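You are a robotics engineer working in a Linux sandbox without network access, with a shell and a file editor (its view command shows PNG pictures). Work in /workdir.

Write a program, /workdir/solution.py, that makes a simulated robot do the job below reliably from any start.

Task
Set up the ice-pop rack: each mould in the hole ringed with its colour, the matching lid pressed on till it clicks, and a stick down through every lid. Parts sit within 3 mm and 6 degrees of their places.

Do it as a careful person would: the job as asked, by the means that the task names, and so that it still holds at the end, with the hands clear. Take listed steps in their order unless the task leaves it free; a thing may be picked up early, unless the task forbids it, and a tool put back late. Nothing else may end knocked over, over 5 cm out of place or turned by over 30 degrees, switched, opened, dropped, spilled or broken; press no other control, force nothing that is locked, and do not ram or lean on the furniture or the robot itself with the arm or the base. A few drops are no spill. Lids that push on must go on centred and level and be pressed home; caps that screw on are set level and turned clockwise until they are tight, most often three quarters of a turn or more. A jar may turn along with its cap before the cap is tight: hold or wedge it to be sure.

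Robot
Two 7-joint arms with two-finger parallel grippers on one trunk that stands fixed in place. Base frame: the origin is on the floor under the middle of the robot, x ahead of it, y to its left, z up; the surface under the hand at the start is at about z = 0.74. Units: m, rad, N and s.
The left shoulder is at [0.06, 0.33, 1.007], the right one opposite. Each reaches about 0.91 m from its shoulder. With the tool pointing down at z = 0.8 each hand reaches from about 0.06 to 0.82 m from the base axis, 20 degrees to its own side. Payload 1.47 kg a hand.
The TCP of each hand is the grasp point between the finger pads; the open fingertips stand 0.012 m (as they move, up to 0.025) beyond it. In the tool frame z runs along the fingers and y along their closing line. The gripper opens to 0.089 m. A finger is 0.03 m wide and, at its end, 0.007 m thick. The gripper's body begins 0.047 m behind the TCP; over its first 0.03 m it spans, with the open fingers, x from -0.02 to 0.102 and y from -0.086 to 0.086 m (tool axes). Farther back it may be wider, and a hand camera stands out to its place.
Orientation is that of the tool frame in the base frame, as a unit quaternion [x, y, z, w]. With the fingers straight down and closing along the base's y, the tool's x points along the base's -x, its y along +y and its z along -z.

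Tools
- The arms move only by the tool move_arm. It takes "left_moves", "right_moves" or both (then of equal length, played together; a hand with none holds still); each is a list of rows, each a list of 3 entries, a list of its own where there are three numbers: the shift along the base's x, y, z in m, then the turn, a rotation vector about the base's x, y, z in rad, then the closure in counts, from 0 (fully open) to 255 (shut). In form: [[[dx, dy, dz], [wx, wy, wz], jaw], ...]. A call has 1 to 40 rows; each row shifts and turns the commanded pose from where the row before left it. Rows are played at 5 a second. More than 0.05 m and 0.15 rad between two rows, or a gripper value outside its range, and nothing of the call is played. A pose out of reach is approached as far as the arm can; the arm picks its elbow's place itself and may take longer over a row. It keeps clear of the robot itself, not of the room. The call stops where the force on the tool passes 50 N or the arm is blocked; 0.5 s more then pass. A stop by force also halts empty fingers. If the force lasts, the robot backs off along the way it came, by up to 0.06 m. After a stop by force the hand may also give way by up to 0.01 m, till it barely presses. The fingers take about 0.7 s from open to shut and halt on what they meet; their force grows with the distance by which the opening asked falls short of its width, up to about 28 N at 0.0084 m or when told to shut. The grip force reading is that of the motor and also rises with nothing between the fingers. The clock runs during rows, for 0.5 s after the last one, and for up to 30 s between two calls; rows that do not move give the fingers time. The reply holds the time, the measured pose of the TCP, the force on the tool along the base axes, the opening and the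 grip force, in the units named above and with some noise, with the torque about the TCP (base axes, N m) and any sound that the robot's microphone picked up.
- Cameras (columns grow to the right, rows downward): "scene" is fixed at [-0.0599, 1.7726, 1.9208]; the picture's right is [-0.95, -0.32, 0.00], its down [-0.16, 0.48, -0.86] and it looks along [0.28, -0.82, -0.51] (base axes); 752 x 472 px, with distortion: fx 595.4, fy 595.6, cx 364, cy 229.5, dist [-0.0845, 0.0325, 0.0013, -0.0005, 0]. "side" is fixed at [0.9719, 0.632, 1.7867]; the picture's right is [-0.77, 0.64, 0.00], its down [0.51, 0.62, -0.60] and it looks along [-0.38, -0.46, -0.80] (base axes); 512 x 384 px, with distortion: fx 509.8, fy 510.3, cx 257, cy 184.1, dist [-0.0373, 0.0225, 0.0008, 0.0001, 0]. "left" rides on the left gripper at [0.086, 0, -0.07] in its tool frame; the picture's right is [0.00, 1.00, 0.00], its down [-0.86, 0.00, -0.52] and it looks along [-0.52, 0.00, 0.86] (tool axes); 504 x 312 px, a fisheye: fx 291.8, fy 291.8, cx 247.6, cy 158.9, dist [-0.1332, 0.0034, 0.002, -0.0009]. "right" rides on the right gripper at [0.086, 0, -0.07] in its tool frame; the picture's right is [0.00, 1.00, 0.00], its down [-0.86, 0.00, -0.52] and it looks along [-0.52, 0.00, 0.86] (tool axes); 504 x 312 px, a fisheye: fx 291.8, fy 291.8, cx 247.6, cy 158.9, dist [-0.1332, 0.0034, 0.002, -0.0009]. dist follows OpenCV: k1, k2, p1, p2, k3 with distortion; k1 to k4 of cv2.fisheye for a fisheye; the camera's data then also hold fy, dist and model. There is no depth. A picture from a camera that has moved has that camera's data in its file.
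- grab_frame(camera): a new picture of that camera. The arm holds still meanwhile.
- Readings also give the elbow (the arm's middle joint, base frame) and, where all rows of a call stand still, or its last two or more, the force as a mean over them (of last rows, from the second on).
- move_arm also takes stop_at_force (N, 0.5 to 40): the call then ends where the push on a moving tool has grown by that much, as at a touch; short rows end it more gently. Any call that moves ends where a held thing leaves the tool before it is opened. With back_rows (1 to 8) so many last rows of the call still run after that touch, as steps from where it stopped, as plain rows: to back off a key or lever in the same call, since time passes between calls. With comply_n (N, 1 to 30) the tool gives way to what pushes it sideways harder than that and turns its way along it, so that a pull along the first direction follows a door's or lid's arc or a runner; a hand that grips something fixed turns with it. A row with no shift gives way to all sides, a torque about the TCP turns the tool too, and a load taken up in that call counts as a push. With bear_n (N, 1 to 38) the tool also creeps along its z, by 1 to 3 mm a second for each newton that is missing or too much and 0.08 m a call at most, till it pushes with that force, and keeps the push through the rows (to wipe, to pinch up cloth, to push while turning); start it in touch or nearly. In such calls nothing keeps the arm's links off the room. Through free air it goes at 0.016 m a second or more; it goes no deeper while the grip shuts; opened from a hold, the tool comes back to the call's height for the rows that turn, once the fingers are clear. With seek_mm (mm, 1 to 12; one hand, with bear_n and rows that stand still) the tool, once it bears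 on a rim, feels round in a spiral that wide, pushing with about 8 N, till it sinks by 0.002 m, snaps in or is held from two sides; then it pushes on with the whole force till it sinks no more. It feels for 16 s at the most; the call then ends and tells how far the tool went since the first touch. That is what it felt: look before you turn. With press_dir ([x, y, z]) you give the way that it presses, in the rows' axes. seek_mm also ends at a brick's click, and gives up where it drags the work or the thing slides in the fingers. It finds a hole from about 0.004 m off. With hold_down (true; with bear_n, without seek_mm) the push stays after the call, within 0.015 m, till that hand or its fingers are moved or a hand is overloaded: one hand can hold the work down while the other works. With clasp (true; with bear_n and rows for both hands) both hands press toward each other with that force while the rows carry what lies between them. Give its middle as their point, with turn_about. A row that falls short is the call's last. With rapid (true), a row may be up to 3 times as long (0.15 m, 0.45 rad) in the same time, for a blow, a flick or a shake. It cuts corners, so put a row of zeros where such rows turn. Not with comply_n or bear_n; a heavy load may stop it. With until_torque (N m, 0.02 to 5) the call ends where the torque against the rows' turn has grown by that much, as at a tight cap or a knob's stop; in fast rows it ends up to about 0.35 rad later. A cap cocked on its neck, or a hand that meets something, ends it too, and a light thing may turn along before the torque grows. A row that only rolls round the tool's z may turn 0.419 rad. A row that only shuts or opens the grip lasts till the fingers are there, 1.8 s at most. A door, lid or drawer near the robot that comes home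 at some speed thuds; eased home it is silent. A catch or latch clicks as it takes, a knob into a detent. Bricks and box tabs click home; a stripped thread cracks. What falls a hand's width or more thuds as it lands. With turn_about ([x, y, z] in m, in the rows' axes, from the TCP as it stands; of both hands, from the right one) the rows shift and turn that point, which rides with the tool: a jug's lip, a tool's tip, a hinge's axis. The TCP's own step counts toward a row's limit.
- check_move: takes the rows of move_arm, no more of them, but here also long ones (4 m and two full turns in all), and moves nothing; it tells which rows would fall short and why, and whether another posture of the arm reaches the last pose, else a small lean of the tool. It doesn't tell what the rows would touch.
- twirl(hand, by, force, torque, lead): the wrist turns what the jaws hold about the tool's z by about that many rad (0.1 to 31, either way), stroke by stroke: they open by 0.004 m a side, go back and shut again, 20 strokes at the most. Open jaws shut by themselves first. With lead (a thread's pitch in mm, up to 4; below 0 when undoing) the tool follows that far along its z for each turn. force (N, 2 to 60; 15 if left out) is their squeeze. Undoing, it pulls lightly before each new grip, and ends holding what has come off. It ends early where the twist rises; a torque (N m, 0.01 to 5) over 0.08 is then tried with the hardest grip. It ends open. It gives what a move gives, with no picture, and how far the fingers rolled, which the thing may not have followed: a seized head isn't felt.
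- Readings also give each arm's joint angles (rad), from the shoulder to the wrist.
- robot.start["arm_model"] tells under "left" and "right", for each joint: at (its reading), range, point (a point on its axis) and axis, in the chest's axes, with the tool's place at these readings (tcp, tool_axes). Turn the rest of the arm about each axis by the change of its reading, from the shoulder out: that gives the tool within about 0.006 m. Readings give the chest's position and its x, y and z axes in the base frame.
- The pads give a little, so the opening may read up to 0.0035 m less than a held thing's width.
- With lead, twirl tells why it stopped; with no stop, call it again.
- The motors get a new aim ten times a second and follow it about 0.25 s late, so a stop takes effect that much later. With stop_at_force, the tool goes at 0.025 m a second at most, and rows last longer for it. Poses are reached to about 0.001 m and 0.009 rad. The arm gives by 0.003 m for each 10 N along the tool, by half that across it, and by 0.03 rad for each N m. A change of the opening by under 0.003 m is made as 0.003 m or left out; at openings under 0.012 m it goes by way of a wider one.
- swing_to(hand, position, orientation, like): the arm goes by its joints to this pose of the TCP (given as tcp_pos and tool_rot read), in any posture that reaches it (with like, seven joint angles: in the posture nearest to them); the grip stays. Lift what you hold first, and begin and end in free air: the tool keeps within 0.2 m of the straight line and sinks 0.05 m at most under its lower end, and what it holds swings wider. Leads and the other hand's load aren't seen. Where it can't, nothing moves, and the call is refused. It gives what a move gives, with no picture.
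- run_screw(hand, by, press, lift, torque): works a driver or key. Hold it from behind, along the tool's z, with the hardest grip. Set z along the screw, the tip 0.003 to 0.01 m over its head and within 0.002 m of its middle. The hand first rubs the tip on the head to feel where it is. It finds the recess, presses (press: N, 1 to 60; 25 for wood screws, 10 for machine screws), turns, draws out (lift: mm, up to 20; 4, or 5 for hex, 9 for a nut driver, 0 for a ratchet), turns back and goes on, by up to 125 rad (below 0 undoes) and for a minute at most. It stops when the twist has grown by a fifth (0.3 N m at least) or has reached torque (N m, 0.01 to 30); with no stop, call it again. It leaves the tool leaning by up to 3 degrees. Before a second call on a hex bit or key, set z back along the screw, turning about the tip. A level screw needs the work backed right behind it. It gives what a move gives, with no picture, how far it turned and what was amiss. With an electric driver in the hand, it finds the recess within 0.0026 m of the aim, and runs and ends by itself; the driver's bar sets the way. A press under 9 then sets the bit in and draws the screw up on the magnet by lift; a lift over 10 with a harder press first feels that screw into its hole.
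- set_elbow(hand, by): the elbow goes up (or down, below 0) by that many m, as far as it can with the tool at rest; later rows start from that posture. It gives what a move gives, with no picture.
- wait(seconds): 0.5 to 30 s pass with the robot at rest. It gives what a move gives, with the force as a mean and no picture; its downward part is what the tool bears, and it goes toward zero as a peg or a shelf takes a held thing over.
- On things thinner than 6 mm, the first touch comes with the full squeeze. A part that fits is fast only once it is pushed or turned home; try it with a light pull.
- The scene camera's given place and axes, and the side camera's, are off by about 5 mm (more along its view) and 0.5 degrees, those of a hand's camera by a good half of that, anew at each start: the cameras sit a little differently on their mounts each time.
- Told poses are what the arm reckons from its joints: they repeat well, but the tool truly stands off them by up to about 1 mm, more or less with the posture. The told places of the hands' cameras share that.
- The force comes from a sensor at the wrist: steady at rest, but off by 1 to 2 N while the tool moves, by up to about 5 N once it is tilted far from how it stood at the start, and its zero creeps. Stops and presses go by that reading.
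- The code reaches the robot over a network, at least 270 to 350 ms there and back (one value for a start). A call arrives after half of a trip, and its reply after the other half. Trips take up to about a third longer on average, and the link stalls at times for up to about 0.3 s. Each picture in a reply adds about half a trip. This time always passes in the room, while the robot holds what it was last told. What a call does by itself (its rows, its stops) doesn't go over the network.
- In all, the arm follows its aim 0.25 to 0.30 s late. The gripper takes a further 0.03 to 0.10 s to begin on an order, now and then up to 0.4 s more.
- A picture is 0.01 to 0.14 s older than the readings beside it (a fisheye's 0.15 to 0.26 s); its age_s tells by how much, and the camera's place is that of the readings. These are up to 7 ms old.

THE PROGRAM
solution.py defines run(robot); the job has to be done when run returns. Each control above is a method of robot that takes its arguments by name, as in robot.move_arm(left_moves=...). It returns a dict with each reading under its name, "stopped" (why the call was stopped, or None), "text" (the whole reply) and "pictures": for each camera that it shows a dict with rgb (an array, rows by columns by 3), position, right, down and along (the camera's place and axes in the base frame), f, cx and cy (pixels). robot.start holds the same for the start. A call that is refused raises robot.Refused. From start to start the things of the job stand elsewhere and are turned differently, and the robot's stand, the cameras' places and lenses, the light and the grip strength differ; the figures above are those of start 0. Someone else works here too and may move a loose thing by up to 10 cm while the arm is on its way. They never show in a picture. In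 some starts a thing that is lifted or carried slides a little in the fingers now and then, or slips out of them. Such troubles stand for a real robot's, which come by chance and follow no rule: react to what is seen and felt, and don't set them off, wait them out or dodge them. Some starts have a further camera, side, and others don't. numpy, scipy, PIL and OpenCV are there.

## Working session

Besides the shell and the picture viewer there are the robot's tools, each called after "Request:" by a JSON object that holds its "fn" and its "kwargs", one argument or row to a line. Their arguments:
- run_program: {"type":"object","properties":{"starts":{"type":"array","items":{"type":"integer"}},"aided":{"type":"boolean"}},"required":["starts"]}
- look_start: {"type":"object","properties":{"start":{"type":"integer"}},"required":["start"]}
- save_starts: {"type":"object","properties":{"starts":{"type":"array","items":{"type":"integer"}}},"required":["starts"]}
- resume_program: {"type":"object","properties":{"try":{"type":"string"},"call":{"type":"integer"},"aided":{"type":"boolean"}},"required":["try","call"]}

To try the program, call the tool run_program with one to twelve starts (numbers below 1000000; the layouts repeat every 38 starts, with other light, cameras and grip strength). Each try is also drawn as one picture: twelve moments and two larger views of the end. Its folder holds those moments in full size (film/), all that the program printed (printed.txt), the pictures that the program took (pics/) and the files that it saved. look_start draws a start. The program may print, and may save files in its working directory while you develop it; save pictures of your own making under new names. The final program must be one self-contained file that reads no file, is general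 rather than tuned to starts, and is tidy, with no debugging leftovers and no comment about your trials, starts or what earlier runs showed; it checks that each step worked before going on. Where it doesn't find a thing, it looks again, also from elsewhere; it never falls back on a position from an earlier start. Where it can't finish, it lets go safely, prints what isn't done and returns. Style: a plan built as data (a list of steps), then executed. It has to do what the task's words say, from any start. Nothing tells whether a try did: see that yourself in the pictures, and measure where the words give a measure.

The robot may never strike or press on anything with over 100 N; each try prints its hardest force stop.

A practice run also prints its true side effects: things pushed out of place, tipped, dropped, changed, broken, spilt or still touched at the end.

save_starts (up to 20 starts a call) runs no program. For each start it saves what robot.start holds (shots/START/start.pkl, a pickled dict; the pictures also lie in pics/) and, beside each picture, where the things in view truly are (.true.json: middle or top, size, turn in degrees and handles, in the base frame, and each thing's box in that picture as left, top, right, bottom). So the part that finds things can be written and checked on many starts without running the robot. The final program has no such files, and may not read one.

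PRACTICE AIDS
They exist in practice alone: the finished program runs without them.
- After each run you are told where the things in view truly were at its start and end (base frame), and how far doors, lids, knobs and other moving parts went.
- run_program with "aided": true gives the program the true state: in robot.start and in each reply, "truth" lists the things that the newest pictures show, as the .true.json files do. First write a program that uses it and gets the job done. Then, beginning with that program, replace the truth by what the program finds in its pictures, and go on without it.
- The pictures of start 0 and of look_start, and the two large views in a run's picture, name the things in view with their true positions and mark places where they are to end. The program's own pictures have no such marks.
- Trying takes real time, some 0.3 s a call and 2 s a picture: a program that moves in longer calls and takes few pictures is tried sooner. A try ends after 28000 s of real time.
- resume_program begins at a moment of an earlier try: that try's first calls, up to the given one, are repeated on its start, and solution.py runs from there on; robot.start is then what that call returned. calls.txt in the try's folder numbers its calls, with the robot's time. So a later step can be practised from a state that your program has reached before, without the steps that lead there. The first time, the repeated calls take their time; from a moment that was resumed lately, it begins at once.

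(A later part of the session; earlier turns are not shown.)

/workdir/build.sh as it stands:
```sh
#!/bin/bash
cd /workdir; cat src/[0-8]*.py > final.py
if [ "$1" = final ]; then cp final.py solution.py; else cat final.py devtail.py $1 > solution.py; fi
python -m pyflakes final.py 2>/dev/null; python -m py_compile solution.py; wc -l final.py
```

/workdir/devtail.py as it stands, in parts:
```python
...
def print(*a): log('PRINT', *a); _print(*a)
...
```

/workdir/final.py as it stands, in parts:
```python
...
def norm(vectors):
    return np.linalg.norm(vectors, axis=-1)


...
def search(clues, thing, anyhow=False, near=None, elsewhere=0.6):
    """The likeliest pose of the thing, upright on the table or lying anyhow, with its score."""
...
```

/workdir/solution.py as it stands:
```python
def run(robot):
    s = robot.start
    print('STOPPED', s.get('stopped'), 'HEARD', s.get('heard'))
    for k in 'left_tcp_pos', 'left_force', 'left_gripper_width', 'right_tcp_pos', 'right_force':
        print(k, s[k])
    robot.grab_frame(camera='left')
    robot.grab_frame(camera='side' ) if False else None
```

Request:
{"fn": "resume_program", "kwargs": {
  "try": "039_start163",
  "call": 195,
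  "aided": true
}}

```text
start 163: the program ran to its end; ended at 428 s after 1 calls; force stops 0; side effects: ip lid red is still touched; picture: runs/041_start163/film.png
truly, at the start (base frame, m): ice-pop rack middle [0.566, 0.02, 0.77], turned -90.0 degrees; red ice-pop mould middle [0.486, -0.471, 0.777], turned 145.0 degrees; lolly stick middle [0.672, 0.323, 0.807], turned -90.0 degrees; yellow ice-pop mould middle [0.426, -0.061, 0.777], turned -166.0 degrees; lolly stick middle [0.672, 0.289, 0.807], turned -90.0 degrees; green ice-pop mould middle [0.711, -0.39, 0.777], turned -15.0 degrees; lolly stick middle [0.672, 0.255, 0.807], turned -90.0 degrees; purple ice-pop mould middle [0.713, 0.139, 0.777], turned -52.0 degrees; lolly stick middle [0.672, -0.213, 0.807], turned -90.0 degrees; white ice-pop mould middle [0.454, -0.249, 0.777], turned 166.0 degrees; lolly stick middle [0.672, -0.247, 0.807], turned -90.0 degrees; orange ice-pop mould middle [0.449, 0.437, 0.777], turned -142.0 degrees; lolly stick middle [0.672, -0.281, 0.807], turned -90.0 degrees; red slotted lid middle [0.542, 0.312, 0.749], turned 122.0 degrees; yellow slotted lid middle [0.577, -0.365, 0.749], turned 140.0 degrees; green slotted lid middle [0.34, -0.042, 0.749], turned -106.0 degrees
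truly, at the end (base frame, m): ice-pop rack middle [0.564, 0.014, 0.77], turned -91.0 degrees; red ice-pop mould middle [0.613, 0.094, 0.787], turned -151.0 degrees; lolly stick middle [0.672, 0.323, 0.807], turned -90.0 degrees; yellow ice-pop mould middle [0.61, 0.014, 0.787], turned -166.0 degrees; lolly stick middle [0.672, 0.289, 0.807], turned -90.0 degrees; green ice-pop mould middle [0.609, -0.066, 0.787], turned 15.0 degrees; lolly stick middle [0.672, 0.255, 0.807], turned -90.0 degrees; purple ice-pop mould middle [0.532, 0.094, 0.787], turned -76.0 degrees; lolly stick middle [0.672, -0.213, 0.807], turned -90.0 degrees; white ice-pop mould middle [0.53, 0.015, 0.787], turned -170.0 degrees; lolly stick middle [0.672, -0.247, 0.807], turned -90.0 degrees; orange ice-pop mould middle [0.528, -0.065, 0.787], turned 152.0 degrees; lolly stick middle [0.672, -0.281, 0.807], turned -90.0 degrees; red slotted lid middle [0.61, 0.105, 0.832], turned 95.0 degrees; yellow slotted lid middle [0.61, 0.014, 0.825], turned 83.0 degrees; green slotted lid middle [0.609, -0.066, 0.825], turned -91.0 degrees
STOPPED stopped in row 14 (left hand): the force on the tool changed by as much as was asked; the commanded pose now lies on the row's line, as far along as the tool got HEARD None
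left_tcp_pos [0.6137, 0.0969, 0.8601]
left_force [-0.3, 0.1, 1.6]
left_gripper_width 0.0412
right_tcp_pos [0.3793, -0.5207, 1.0497]
right_force [0.4, -0.7, 0.3]
```

Request:
{"fn": "resume_program", "kwargs": {
  "try": "039_start161",
  "call": 326,
  "aided": true
}}

```text
start 161: the program ran to its end; ended at 804 s after 1 calls; force stops 1, the hardest at 50 N; side effects: ip lid purple is still touched; picture: runs/042_start161/film.png
truly, at the start (base frame, m): ice-pop rack middle [0.457, 0.008, 0.77], turned -26.0 degrees; red ice-pop mould middle [0.539, -0.294, 0.777], turned 56.0 degrees; lolly stick middle [0.672, 0.323, 0.807], turned -90.0 degrees; yellow ice-pop mould middle [0.717, 0.114, 0.777], turned 67.0 degrees; lolly stick middle [0.672, 0.289, 0.807], turned -90.0 degrees; green ice-pop mould middle [0.537, -0.197, 0.777], turned -96.0 degrees; lolly stick middle [0.672, 0.255, 0.807], turned -90.0 degrees; purple ice-pop mould middle [0.806, 0.413, 0.777], turned 81.0 degrees; lolly stick middle [0.672, -0.213, 0.807], turned -90.0 degrees; white ice-pop mould middle [0.87, -0.29, 0.777], turned -80.0 degrees; lolly stick middle [0.672, -0.247, 0.807], turned -90.0 degrees; orange ice-pop mould middle [0.591, 0.359, 0.777], turned -105.0 degrees; lolly stick middle [0.672, -0.281, 0.807], turned -90.0 degrees; red slotted lid middle [0.343, 0.237, 0.749], turned -94.0 degrees; yellow slotted lid middle [0.541, -0.416, 0.749], turned 50.0 degrees; green slotted lid middle [0.303, -0.208, 0.749], turned 89.0 degrees
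truly, at the end (base frame, m): ice-pop rack middle [0.457, 0.008, 0.77], turned -26.0 degrees; red ice-pop mould middle [0.406, 0.084, 0.787], turned 94.0 degrees; lolly stick middle [0.672, 0.323, 0.807], turned -90.0 degrees; yellow ice-pop mould middle [0.476, 0.049, 0.787], turned 72.0 degrees; lolly stick middle [0.672, 0.289, 0.807], turned -90.0 degrees; green ice-pop mould middle [0.549, 0.014, 0.787], turned -79.0 degrees; lolly stick middle [0.672, 0.255, 0.807], turned -90.0 degrees; purple ice-pop mould middle [0.37, 0.013, 0.787], turned 16.0 degrees; lolly stick middle [0.672, -0.213, 0.807], turned -90.0 degrees; white ice-pop mould middle [0.443, -0.023, 0.787], turned 10.0 degrees; lolly stick middle [0.672, -0.247, 0.807], turned -90.0 degrees; orange ice-pop mould middle [0.515, -0.058, 0.787], turned 173.0 degrees; lolly stick middle [0.672, -0.281, 0.807], turned -90.0 degrees; red slotted lid middle [0.406, 0.084, 0.825], turned -24.0 degrees; yellow slotted lid middle [0.476, 0.049, 0.825], turned 153.0 degrees; green slotted lid middle [0.549, 0.014, 0.825], turned 153.0 degrees
STOPPED None HEARD None
left_tcp_pos [0.3702, 0.0139, 0.8408]
left_force [-3.8, -4.1, 10.0]
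left_gripper_width 0.0537
right_tcp_pos [0.3794, -0.5208, 1.0504]
right_force [-0.1, 0.1, 0.2]
```

Request:
{"fn": "resume_program", "kwargs": {
  "try": "039_start163",
  "call": 190,
  "aided": true
}}

```text
start 163: the program ran to its end; ended at 418 s after 1 calls; force stops 0; side effects: ip mould red is still touched; ip lid red is still touched; picture: runs/043_start163/film.png
truly, at the start (base frame, m): ice-pop rack middle [0.566, 0.02, 0.77], turned -90.0 degrees; red ice-pop mould middle [0.486, -0.471, 0.777], turned 145.0 degrees; lolly stick middle [0.672, 0.323, 0.807], turned -90.0 degrees; yellow ice-pop mould middle [0.426, -0.061, 0.777], turned -166.0 degrees; lolly stick middle [0.672, 0.289, 0.807], turned -90.0 degrees; green ice-pop mould middle [0.711, -0.39, 0.777], turned -15.0 degrees; lolly stick middle [0.672, 0.255, 0.807], turned -90.0 degrees; purple ice-pop mould middle [0.713, 0.139, 0.777], turned -52.0 degrees; lolly stick middle [0.672, -0.213, 0.807], turned -90.0 degrees; white ice-pop mould middle [0.454, -0.249, 0.777], turned 166.0 degrees; lolly stick middle [0.672, -0.247, 0.807], turned -90.0 degrees; orange ice-pop mould middle [0.449, 0.437, 0.777], turned -142.0 degrees; lolly stick middle [0.672, -0.281, 0.807], turned -90.0 degrees; red slotted lid middle [0.542, 0.312, 0.749], turned 122.0 degrees; yellow slotted lid middle [0.577, -0.365, 0.749], turned 140.0 degrees; green slotted lid middle [0.34, -0.042, 0.749], turned -106.0 degrees
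truly, at the end (base frame, m): ice-pop rack middle [0.564, 0.014, 0.77], turned -91.0 degrees; red ice-pop mould middle [0.613, 0.095, 0.787], turned -151.0 degrees; lolly stick middle [0.672, 0.323, 0.807], turned -90.0 degrees; yellow ice-pop mould middle [0.61, 0.014, 0.787], turned -166.0 degrees; lolly stick middle [0.672, 0.289, 0.807], turned -90.0 degrees; green ice-pop mould middle [0.609, -0.066, 0.787], turned 15.0 degrees; lolly stick middle [0.672, 0.255, 0.807], turned -90.0 degrees; purple ice-pop mould middle [0.532, 0.094, 0.787], turned -76.0 degrees; lolly stick middle [0.672, -0.213, 0.807], turned -90.0 degrees; white ice-pop mould middle [0.53, 0.015, 0.787], turned -170.0 degrees; lolly stick middle [0.672, -0.247, 0.807], turned -90.0 degrees; orange ice-pop mould middle [0.528, -0.065, 0.787], turned 152.0 degrees; lolly stick middle [0.672, -0.281, 0.807], turned -90.0 degrees; red slotted lid middle [0.61, 0.102, 0.833], turned 97.0 degrees; yellow slotted lid middle [0.61, 0.014, 0.825], turned 83.0 degrees; green slotted lid middle [0.609, -0.066, 0.825], turned -91.0 degrees
STOPPED None HEARD None
left_tcp_pos [0.6126, 0.0998, 0.8396]
left_force [-0.3, 0.1, 0.0]
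left_gripper_width 0.0543
right_tcp_pos [0.3793, -0.5208, 1.0497]
right_force [0.6, -0.5, 0.3]
```

Request:
{"fn": "resume_program", "kwargs": {
  "try": "039_start161",
  "call": 264,
  "aided": true
}}

```text
start 161: the program ran to its end; ended at 631 s after 1 calls; force stops 1, the hardest at 50 N; side effects: none; picture: runs/044_start161/film.png
truly, at the start (base frame, m): ice-pop rack middle [0.457, 0.008, 0.77], turned -26.0 degrees; red ice-pop mould middle [0.539, -0.294, 0.777], turned 56.0 degrees; lolly stick middle [0.672, 0.323, 0.807], turned -90.0 degrees; yellow ice-pop mould middle [0.717, 0.114, 0.777], turned 67.0 degrees; lolly stick middle [0.672, 0.289, 0.807], turned -90.0 degrees; green ice-pop mould middle [0.537, -0.197, 0.777], turned -96.0 degrees; lolly stick middle [0.672, 0.255, 0.807], turned -90.0 degrees; purple ice-pop mould middle [0.806, 0.413, 0.777], turned 81.0 degrees; lolly stick middle [0.672, -0.213, 0.807], turned -90.0 degrees; white ice-pop mould middle [0.87, -0.29, 0.777], turned -80.0 degrees; lolly stick middle [0.672, -0.247, 0.807], turned -90.0 degrees; orange ice-pop mould middle [0.591, 0.359, 0.777], turned -105.0 degrees; lolly stick middle [0.672, -0.281, 0.807], turned -90.0 degrees; red slotted lid middle [0.343, 0.237, 0.749], turned -94.0 degrees; yellow slotted lid middle [0.541, -0.416, 0.749], turned 50.0 degrees; green slotted lid middle [0.303, -0.208, 0.749], turned 89.0 degrees
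truly, at the end (base frame, m): ice-pop rack middle [0.457, 0.008, 0.77], turned -26.0 degrees; red ice-pop mould middle [0.406, 0.084, 0.787], turned 94.0 degrees; lolly stick middle [0.672, 0.323, 0.807], turned -90.0 degrees; yellow ice-pop mould middle [0.476, 0.049, 0.787], turned 72.0 degrees; lolly stick middle [0.672, 0.289, 0.807], turned -90.0 degrees; green ice-pop mould middle [0.549, 0.014, 0.787], turned -79.0 degrees; lolly stick middle [0.672, 0.255, 0.807], turned -90.0 degrees; purple ice-pop mould middle [0.371, 0.011, 0.787], turned 5.0 degrees; lolly stick middle [0.672, -0.213, 0.807], turned -90.0 degrees; white ice-pop mould middle [0.442, -0.023, 0.787], turned 10.0 degrees; lolly stick middle [0.672, -0.247, 0.807], turned -90.0 degrees; orange ice-pop mould middle [0.515, -0.058, 0.787], turned 173.0 degrees; lolly stick middle [0.672, -0.281, 0.807], turned -90.0 degrees; red slotted lid middle [0.406, 0.084, 0.825], turned -24.0 degrees; yellow slotted lid middle [0.476, 0.049, 0.825], turned 153.0 degrees; green slotted lid middle [0.549, 0.014, 0.825], turned 153.0 degrees
STOPPED None HEARD None
left_tcp_pos [0.3805, 0.5197, 1.0496]
left_force [-0.1, 0.0, 0.0]
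left_gripper_width 0.0408
right_tcp_pos [0.5789, -0.1701, 1.0511]
right_force [0.1, 0.0, 0.1]
```

Request:
{"fn": "resume_program", "kwargs": {
  "try": "039_start161",
  "call": 15
}}

```text
start 161: the program ran to its end; ended at 44 s after 1 calls; force stops 0; side effects: none; picture: runs/045_start161/film.png
truly, at the start (base frame, m): ice-pop rack middle [0.457, 0.008, 0.77], turned -26.0 degrees; red ice-pop mould middle [0.539, -0.294, 0.777], turned 56.0 degrees; lolly stick middle [0.672, 0.323, 0.807], turned -90.0 degrees; yellow ice-pop mould middle [0.717, 0.114, 0.777], turned 67.0 degrees; lolly stick middle [0.672, 0.289, 0.807], turned -90.0 degrees; green ice-pop mould middle [0.537, -0.197, 0.777], turned -96.0 degrees; lolly stick middle [0.672, 0.255, 0.807], turned -90.0 degrees; purple ice-pop mould middle [0.806, 0.413, 0.777], turned 81.0 degrees; lolly stick middle [0.672, -0.213, 0.807], turned -90.0 degrees; white ice-pop mould middle [0.87, -0.29, 0.777], turned -80.0 degrees; lolly stick middle [0.672, -0.247, 0.807], turned -90.0 degrees; orange ice-pop mould middle [0.591, 0.359, 0.777], turned -105.0 degrees; lolly stick middle [0.672, -0.281, 0.807], turned -90.0 degrees; red slotted lid middle [0.343, 0.237, 0.749], turned -94.0 degrees; yellow slotted lid middle [0.541, -0.416, 0.749], turned 50.0 degrees; green slotted lid middle [0.303, -0.208, 0.749], turned 89.0 degrees
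truly, at the end (base frame, m): ice-pop rack middle [0.457, 0.008, 0.77], turned -26.0 degrees; red ice-pop mould middle [0.539, -0.294, 0.777], turned 56.0 degrees; lolly stick middle [0.672, 0.323, 0.807], turned -90.0 degrees; yellow ice-pop mould middle [0.717, 0.114, 0.777], turned 67.0 degrees; lolly stick middle [0.672, 0.289, 0.807], turned -90.0 degrees; green ice-pop mould middle [0.537, -0.197, 0.777], turned -96.0 degrees; lolly stick middle [0.672, 0.255, 0.807], turned -90.0 degrees; purple ice-pop mould middle [0.806, 0.413, 0.777], turned 81.0 degrees; lolly stick middle [0.672, -0.213, 0.807], turned -90.0 degrees; white ice-pop mould middle [0.87, -0.29, 0.777], turned -80.0 degrees; lolly stick middle [0.672, -0.247, 0.807], turned -90.0 degrees; orange ice-pop mould middle [0.591, 0.359, 0.777], turned -105.0 degrees; lolly stick middle [0.672, -0.281, 0.807], turned -90.0 degrees; red slotted lid middle [0.343, 0.237, 0.749], turned -94.0 degrees; yellow slotted lid middle [0.541, -0.416, 0.749], turned 50.0 degrees; green slotted lid middle [0.303, -0.208, 0.749], turned 89.0 degrees
STOPPED None HEARD None
left_tcp_pos [0.3793, 0.521, 1.0502]
left_force [-0.2, -0.2, -0.5]
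left_gripper_width 0.0888
right_tcp_pos [0.5808, -0.1698, 1.0505]
right_force [-0.1, 0.1, 0.3]
```

Request:
{"fn": "resume_program", "kwargs": {
  "try": "039_start161",
  "call": 69
}}

```text
start 161: the program ran to its end; ended at 193 s after 1 calls; force stops 0; side effects: none; picture: runs/046_start161/film.png
truly, at the start (base frame, m): ice-pop rack middle [0.457, 0.008, 0.77], turned -26.0 degrees; red ice-pop mould middle [0.539, -0.294, 0.777], turned 56.0 degrees; lolly stick middle [0.672, 0.323, 0.807], turned -90.0 degrees; yellow ice-pop mould middle [0.717, 0.114, 0.777], turned 67.0 degrees; lolly stick middle [0.672, 0.289, 0.807], turned -90.0 degrees; green ice-pop mould middle [0.537, -0.197, 0.777], turned -96.0 degrees; lolly stick middle [0.672, 0.255, 0.807], turned -90.0 degrees; purple ice-pop mould middle [0.806, 0.413, 0.777], turned 81.0 degrees; lolly stick middle [0.672, -0.213, 0.807], turned -90.0 degrees; white ice-pop mould middle [0.87, -0.29, 0.777], turned -80.0 degrees; lolly stick middle [0.672, -0.247, 0.807], turned -90.0 degrees; orange ice-pop mould middle [0.591, 0.359, 0.777], turned -105.0 degrees; lolly stick middle [0.672, -0.281, 0.807], turned -90.0 degrees; red slotted lid middle [0.343, 0.237, 0.749], turned -94.0 degrees; yellow slotted lid middle [0.541, -0.416, 0.749], turned 50.0 degrees; green slotted lid middle [0.303, -0.208, 0.749], turned 89.0 degrees
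truly, at the end (base frame, m): ice-pop rack middle [0.457, 0.008, 0.77], turned -26.0 degrees; red ice-pop mould middle [0.538, -0.294, 0.777], turned 54.0 degrees; lolly stick middle [0.672, 0.323, 0.807], turned -90.0 degrees; yellow ice-pop mould middle [0.478, 0.049, 0.787], turned 71.0 degrees; lolly stick middle [0.672, 0.289, 0.807], turned -90.0 degrees; green ice-pop mould middle [0.549, 0.015, 0.787], turned -79.0 degrees; lolly stick middle [0.672, 0.255, 0.807], turned -90.0 degrees; purple ice-pop mould middle [0.806, 0.413, 0.777], turned 81.0 degrees; lolly stick middle [0.672, -0.213, 0.807], turned -90.0 degrees; white ice-pop mould middle [0.87, -0.29, 0.777], turned -80.0 degrees; lolly stick middle [0.672, -0.247, 0.807], turned -90.0 degrees; orange ice-pop mould middle [0.591, 0.359, 0.777], turned -105.0 degrees; lolly stick middle [0.672, -0.281, 0.807], turned -90.0 degrees; red slotted lid middle [0.343, 0.237, 0.749], turned -94.0 degrees; yellow slotted lid middle [0.541, -0.416, 0.749], turned 50.0 degrees; green slotted lid middle [0.303, -0.208, 0.749], turned 89.0 degrees
STOPPED None HEARD None
left_tcp_pos [0.3799, 0.5196, 1.0541]
left_force [-0.1, -0.7, -0.2]
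left_gripper_width 0.0624
right_tcp_pos [0.5796, -0.17, 1.0515]
right_force [-0.2, -0.1, 0.2]
```

Request:
{"fn": "resume_program", "kwargs": {
  "try": "039_start161",
  "call": 167
}}

```text
start 161: the program ran to its end; ended at 426 s after 1 calls; force stops 0; side effects: none; picture: runs/047_start161/film.png
truly, at the start (base frame, m): ice-pop rack middle [0.457, 0.008, 0.77], turned -26.0 degrees; red ice-pop mould middle [0.539, -0.294, 0.777], turned 56.0 degrees; lolly stick middle [0.672, 0.323, 0.807], turned -90.0 degrees; yellow ice-pop mould middle [0.717, 0.114, 0.777], turned 67.0 degrees; lolly stick middle [0.672, 0.289, 0.807], turned -90.0 degrees; green ice-pop mould middle [0.537, -0.197, 0.777], turned -96.0 degrees; lolly stick middle [0.672, 0.255, 0.807], turned -90.0 degrees; purple ice-pop mould middle [0.806, 0.413, 0.777], turned 81.0 degrees; lolly stick middle [0.672, -0.213, 0.807], turned -90.0 degrees; white ice-pop mould middle [0.87, -0.29, 0.777], turned -80.0 degrees; lolly stick middle [0.672, -0.247, 0.807], turned -90.0 degrees; orange ice-pop mould middle [0.591, 0.359, 0.777], turned -105.0 degrees; lolly stick middle [0.672, -0.281, 0.807], turned -90.0 degrees; red slotted lid middle [0.343, 0.237, 0.749], turned -94.0 degrees; yellow slotted lid middle [0.541, -0.416, 0.749], turned 50.0 degrees; green slotted lid middle [0.303, -0.208, 0.749], turned 89.0 degrees
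truly, at the end (base frame, m): ice-pop rack middle [0.457, 0.008, 0.77], turned -26.0 degrees; red ice-pop mould middle [0.406, 0.084, 0.787], turned 89.0 degrees; lolly stick middle [0.672, 0.323, 0.807], turned -90.0 degrees; yellow ice-pop mould middle [0.478, 0.049, 0.787], turned 71.0 degrees; lolly stick middle [0.672, 0.289, 0.807], turned -90.0 degrees; green ice-pop mould middle [0.549, 0.015, 0.787], turned -79.0 degrees; lolly stick middle [0.672, 0.255, 0.807], turned -90.0 degrees; purple ice-pop mould middle [0.371, 0.012, 0.787], turned 4.0 degrees; lolly stick middle [0.672, -0.213, 0.807], turned -90.0 degrees; white ice-pop mould middle [0.442, -0.022, 0.787], turned 10.0 degrees; lolly stick middle [0.672, -0.247, 0.807], turned -90.0 degrees; orange ice-pop mould middle [0.515, -0.058, 0.787], turned 176.0 degrees; lolly stick middle [0.672, -0.281, 0.807], turned -90.0 degrees; red slotted lid middle [0.343, 0.237, 0.749], turned -94.0 degrees; yellow slotted lid middle [0.541, -0.416, 0.749], turned 50.0 degrees; green slotted lid middle [0.303, -0.208, 0.749], turned 89.0 degrees
STOPPED None HEARD None
left_tcp_pos [0.3017, -0.2083, 0.8425]
left_force [0.0, -0.7, 0.2]
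left_gripper_width 0.068
right_tcp_pos [0.3802, -0.5198, 1.0494]
right_force [0.0, -0.1, 0.1]
```

Request:
{"fn": "resume_program", "kwargs": {
  "try": "039_start161",
  "call": 255
}}

```text
start 161: the program ran to its end; ended at 612 s after 1 calls; force stops 1, the hardest at 56 N; side effects: none; picture: runs/048_start161/film.png
truly, at the start (base frame, m): ice-pop rack middle [0.457, 0.008, 0.77], turned -26.0 degrees; red ice-pop mould middle [0.539, -0.294, 0.777], turned 56.0 degrees; lolly stick middle [0.672, 0.323, 0.807], turned -90.0 degrees; yellow ice-pop mould middle [0.717, 0.114, 0.777], turned 67.0 degrees; lolly stick middle [0.672, 0.289, 0.807], turned -90.0 degrees; green ice-pop mould middle [0.537, -0.197, 0.777], turned -96.0 degrees; lolly stick middle [0.672, 0.255, 0.807], turned -90.0 degrees; purple ice-pop mould middle [0.806, 0.413, 0.777], turned 81.0 degrees; lolly stick middle [0.672, -0.213, 0.807], turned -90.0 degrees; white ice-pop mould middle [0.87, -0.29, 0.777], turned -80.0 degrees; lolly stick middle [0.672, -0.247, 0.807], turned -90.0 degrees; orange ice-pop mould middle [0.591, 0.359, 0.777], turned -105.0 degrees; lolly stick middle [0.672, -0.281, 0.807], turned -90.0 degrees; red slotted lid middle [0.343, 0.237, 0.749], turned -94.0 degrees; yellow slotted lid middle [0.541, -0.416, 0.749], turned 50.0 degrees; green slotted lid middle [0.303, -0.208, 0.749], turned 89.0 degrees
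truly, at the end (base frame, m): ice-pop rack middle [0.457, 0.008, 0.77], turned -26.0 degrees; red ice-pop mould middle [0.406, 0.083, 0.787], turned 96.0 degrees; lolly stick middle [0.672, 0.323, 0.807], turned -90.0 degrees; yellow ice-pop mould middle [0.477, 0.05, 0.787], turned 70.0 degrees; lolly stick middle [0.672, 0.289, 0.807], turned -90.0 degrees; green ice-pop mould middle [0.55, 0.014, 0.787], turned -81.0 degrees; lolly stick middle [0.672, 0.255, 0.807], turned -90.0 degrees; purple ice-pop mould middle [0.371, 0.011, 0.787], turned 4.0 degrees; lolly stick middle [0.672, -0.213, 0.807], turned -90.0 degrees; white ice-pop mould middle [0.442, -0.023, 0.787], turned 9.0 degrees; lolly stick middle [0.672, -0.247, 0.807], turned -90.0 degrees; orange ice-pop mould middle [0.514, -0.058, 0.787], turned 177.0 degrees; lolly stick middle [0.672, -0.281, 0.807], turned -90.0 degrees; red slotted lid middle [0.406, 0.083, 0.825], turned -51.0 degrees; yellow slotted lid middle [0.477, 0.05, 0.825], turned 153.0 degrees; green slotted lid middle [0.55, 0.014, 0.825], turned 151.0 degrees
STOPPED None HEARD None
left_tcp_pos [0.3812, 0.5194, 1.0489]
left_force [0.0, 0.1, 0.1]
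left_gripper_width 0.0408
right_tcp_pos [0.6765, -0.0318, 0.8395]
right_force [0.0, 0.0, 0.1]
```

Request:
{"fn": "resume_program", "kwargs": {
  "try": "039_start161",
  "call": 227
}}

```text
start 161: the program ran to its end; ended at 546 s after 1 calls; force stops 1, the hardest at 56 N; side effects: none; picture: runs/049_start161/film.png
truly, at the start (base frame, m): ice-pop rack middle [0.457, 0.008, 0.77], turned -26.0 degrees; red ice-pop mould middle [0.539, -0.294, 0.777], turned 56.0 degrees; lolly stick middle [0.672, 0.323, 0.807], turned -90.0 degrees; yellow ice-pop mould middle [0.717, 0.114, 0.777], turned 67.0 degrees; lolly stick middle [0.672, 0.289, 0.807], turned -90.0 degrees; green ice-pop mould middle [0.537, -0.197, 0.777], turned -96.0 degrees; lolly stick middle [0.672, 0.255, 0.807], turned -90.0 degrees; purple ice-pop mould middle [0.806, 0.413, 0.777], turned 81.0 degrees; lolly stick middle [0.672, -0.213, 0.807], turned -90.0 degrees; white ice-pop mould middle [0.87, -0.29, 0.777], turned -80.0 degrees; lolly stick middle [0.672, -0.247, 0.807], turned -90.0 degrees; orange ice-pop mould middle [0.591, 0.359, 0.777], turned -105.0 degrees; lolly stick middle [0.672, -0.281, 0.807], turned -90.0 degrees; red slotted lid middle [0.343, 0.237, 0.749], turned -94.0 degrees; yellow slotted lid middle [0.541, -0.416, 0.749], turned 50.0 degrees; green slotted lid middle [0.303, -0.208, 0.749], turned 89.0 degrees
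truly, at the end (base frame, m): ice-pop rack middle [0.457, 0.008, 0.77], turned -26.0 degrees; red ice-pop mould middle [0.406, 0.083, 0.787], turned 96.0 degrees; lolly stick middle [0.672, 0.323, 0.807], turned -90.0 degrees; yellow ice-pop mould middle [0.477, 0.05, 0.787], turned 70.0 degrees; lolly stick middle [0.672, 0.289, 0.807], turned -90.0 degrees; green ice-pop mould middle [0.55, 0.014, 0.787], turned -81.0 degrees; lolly stick middle [0.672, 0.255, 0.807], turned -90.0 degrees; purple ice-pop mould middle [0.371, 0.011, 0.787], turned 4.0 degrees; lolly stick middle [0.672, -0.213, 0.807], turned -90.0 degrees; white ice-pop mould middle [0.442, -0.023, 0.787], turned 9.0 degrees; lolly stick middle [0.672, -0.247, 0.807], turned -90.0 degrees; orange ice-pop mould middle [0.514, -0.058, 0.787], turned 176.0 degrees; lolly stick middle [0.672, -0.281, 0.807], turned -90.0 degrees; red slotted lid middle [0.406, 0.083, 0.825], turned -51.0 degrees; yellow slotted lid middle [0.477, 0.05, 0.825], turned 153.0 degrees; green slotted lid middle [0.55, 0.014, 0.825], turned 151.0 degrees
STOPPED stopped in row 11 (right hand): the force on the tool passed its limit at 56 N (the readings are from after the stop); the commanded pose is now the measured one HEARD snap
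left_tcp_pos [0.38, 0.5194, 1.0495]
left_force [-0.1, 0.1, 0.2]
left_gripper_width 0.0405
right_tcp_pos [0.4065, 0.0865, 0.8507]
right_force [-0.6, 0.5, 1.4]
```

```bash
cd /workdir && grep -h -B6 -A3 "50 N\|passed\|too high\|limit" runs/03[1-8]_*/log.txt | grep -i "STOP " | grep -v "as much as was asked\|left the tool" | cut -c1-330 | head; python - <<'E'
import re,glob,numpy as np
# force readings just after each lid press in the logged runs
F=[]
for f in glob.glob('/workdir/runs/03[5-8]_*/log.txt')+glob.glob('/workdir/runs/040_*/log.txt'):
    for l in open(f):
        m=re.search(r"stop_at_force': (18|30|40)\b",l)
        if m: F.append((int(m.group(1)),'HEARD' in l))
import collections; print(collections.Counter(F))
E
```

```text
  #297 t708.8 move r n7 {'stop_at_force': 3.0} p[511.2 -34.9 841.8] F[-0.1, -0.5, 0.0] w54.5 q7 -0 el1.26 STOP stopped in row 7 (right hand): the force on the tool passed its limit at 50 N (the readings are from after the stop); the commanded pose is now the measured one  ['stops so far: 1, the hardest at 50 N']
  #220 t2100.0 move l n35 {'stop_at_force': 6.0} p[804.5 -91.8 871.7] F[1.5, -0.7, -0.5] w67.2 q7 139 el0.98 STOP stopped in row 35 (left hand): the arm was blocked (hand on something outside); the commanded pose is now the measured one  ['the left wrist leant on something, up to 50 N', 'hardest press of base, trunk or arm so fa
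  #735 t2170.7 move l n3  p[778.1 191.3 781.9] F[-0.2, -0.4, -0.5] w0.0 q7 -57 el1.13 STOP stopped in row 1 (left hand): the force on the tool passed its limit at 50 N (the readings are from after the stop); the commanded pose is now the measured one  ['stops so far: 1, the hardest at 50 N']
Counter({(18, True): 162, (18, False): 44, (30, True): 43, (30, False): 1, (40, False): 1})
```

```bash
cd /workdir && ./build.sh final && md5sum solution.py && cmp solution.py runs/039_start153/solution.py && echo same && python - <<'E'
import numpy as np
# rack x,y,yaw; moulds red,yellow,green,purple,white,orange; sticks x,y,yaw (mm, degrees), from the reply of run 039
D={153:((477,-33,88),[(429,-111),(431,-32),(434,48),(508,-114),(511,-35),(514,46)],[(507,-114,-92),(429,-111,-92),(432,-32,-93),(434,47,-91),(514,46,-93),(511,-34,-92)]),
154:((435,-70,-106),[(501,-5),(480,-82),(458,-158),(424,17),(402,-60),(381,-137)],[(381,-138,-105),(480,-82,-105),(458,-158,-104),(424,17,-104),(501,-4,-105),(402,-60,-102)]),
155:((534,-22,3),[(452,20),(533,24),(613,28),(455,-60),(535,-56),(616,-53)],[(455,-60,4),(533,24,0),(612,28,3),(452,20,-175),(616,-53,-179),(535,-56,3)]),
156:((458,-26,179),[(537,-72),(458,-71),(378,-71),(538,7),(458,8),(378,9)],[(538,7,1),(458,8,-1),(378,9,-1),(379,-71,180),(458,-72,179),(537,-72,4)]),
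157:((620,-60,-94),[(672,17),(666,-64),(661,-144),(592,23),(586,-58),(581,-137)],[(592,23,-94),(586,-58,-95),(673,17,-94),(581,-137,-92),(666,-64,86),(661,-144,87)]),
158:((619,-50,-169),[(706,-79),(628,-95),(549,-109),(691,-1),(612,-16),(534,-31)],[(691,-1,9),(612,-16,12),(534,-31,11),(549,-109,-171),(628,-96,-169),(706,-79,-170)]),
159:((463,-128,-14),[(395,-64),(473,-84),(552,-103),(377,-142),(454,-161),(532,-180)],[(552,-102,-15),(473,-84,-13),(377,-142,-12),(454,-162,-14),(532,-181,-12),(395,-63,-14)]),
160:((621,-28,24),[(529,-18),(602,14),(676,46),(561,-91),(635,-60),(709,-27)],[(561,-91,23),(529,-19,23),(676,46,23),(603,14,-156),(709,-28,-157),(635,-60,24)]),
161:((457,8,-26),[(405,84),(477,48),(549,14),(371,12),(442,-23),(515,-58)],[(406,84,-23),(477,48,-28),(550,14,-26),(515,-58,154),(442,-23,155),(371,11,157)]),
162:((560,77,-85),[(600,160),(606,80),(612,1),(520,154),(527,74),(532,-6)],[(531,-5,-80),(600,160,95),(606,81,-81),(526,74,98),(612,0,-85),(520,154,-81)]),
163:((561,12,-90),[(605,93),(606,13),(607,-68),(526,92),(527,12),(528,-68)],[(528,-68,-86),(605,93,-89),(607,-67,-89),(606,13,-95),(527,11,-89),(525,92,-90)]),
164:((516,-44,-89),[(560,37),(562,-44),(564,-123),(480,36),(482,-44),(484,-124)],[(485,-124,-89),(562,-43,-90),(564,-123,-94),(560,38,-89),(482,-44,-90),(481,35,93)])}
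H=np.array([(-80,46),(0,46),(80,46),(-80,-34),(0,-34),(80,-34)],float)
for s,(r,M,S) in D.items():
    a=np.radians(r[2]); R=np.array([[np.cos(a),-np.sin(a)],[np.sin(a),np.cos(a)]]); P=H@R.T+r[:2]; S=np.array(S,float)
    d=np.linalg.norm(S[:,None,:2]-P,axis=-1)
    print(s,'mould %.1f mm  stick %.1f mm  stick turn %d deg'%(np.linalg.norm(P-M,axis=1).max(),d.min(1).max(),abs((S[:,2]-r[2]+90)%180-90).max()),'holes',len(set(d.argmin(1))))
E
```

```text
2027 final.py
2c20747e18b061bbe151a6bd8dd5afeb  solution.py
same
153 mould 0.8 mm  stick 1.6 mm  stick turn 1 deg holes 6
154 mould 1.8 mm  stick 1.8 mm  stick turn 4 deg holes 6
155 mould 1.5 mm  stick 1.4 mm  stick turn 3 deg holes 6
156 mould 1.4 mm  stick 1.8 mm  stick turn 5 deg holes 6
157 mould 1.2 mm  stick 1.6 mm  stick turn 2 deg holes 6
158 mould 1.4 mm  stick 1.4 mm  stick turn 2 deg holes 6
159 mould 1.5 mm  stick 1.8 mm  stick turn 2 deg holes 6
160 mould 1.2 mm  stick 1.8 mm  stick turn 1 deg holes 6
161 mould 1.4 mm  stick 1.7 mm  stick turn 3 deg holes 6
162 mould 1.3 mm  stick 2.2 mm  stick turn 5 deg holes 6
163 mould 2.2 mm  stick 2.2 mm  stick turn 5 deg holes 6
164 mould 0.9 mm  stick 1.7 mm  stick turn 5 deg holes 6
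```

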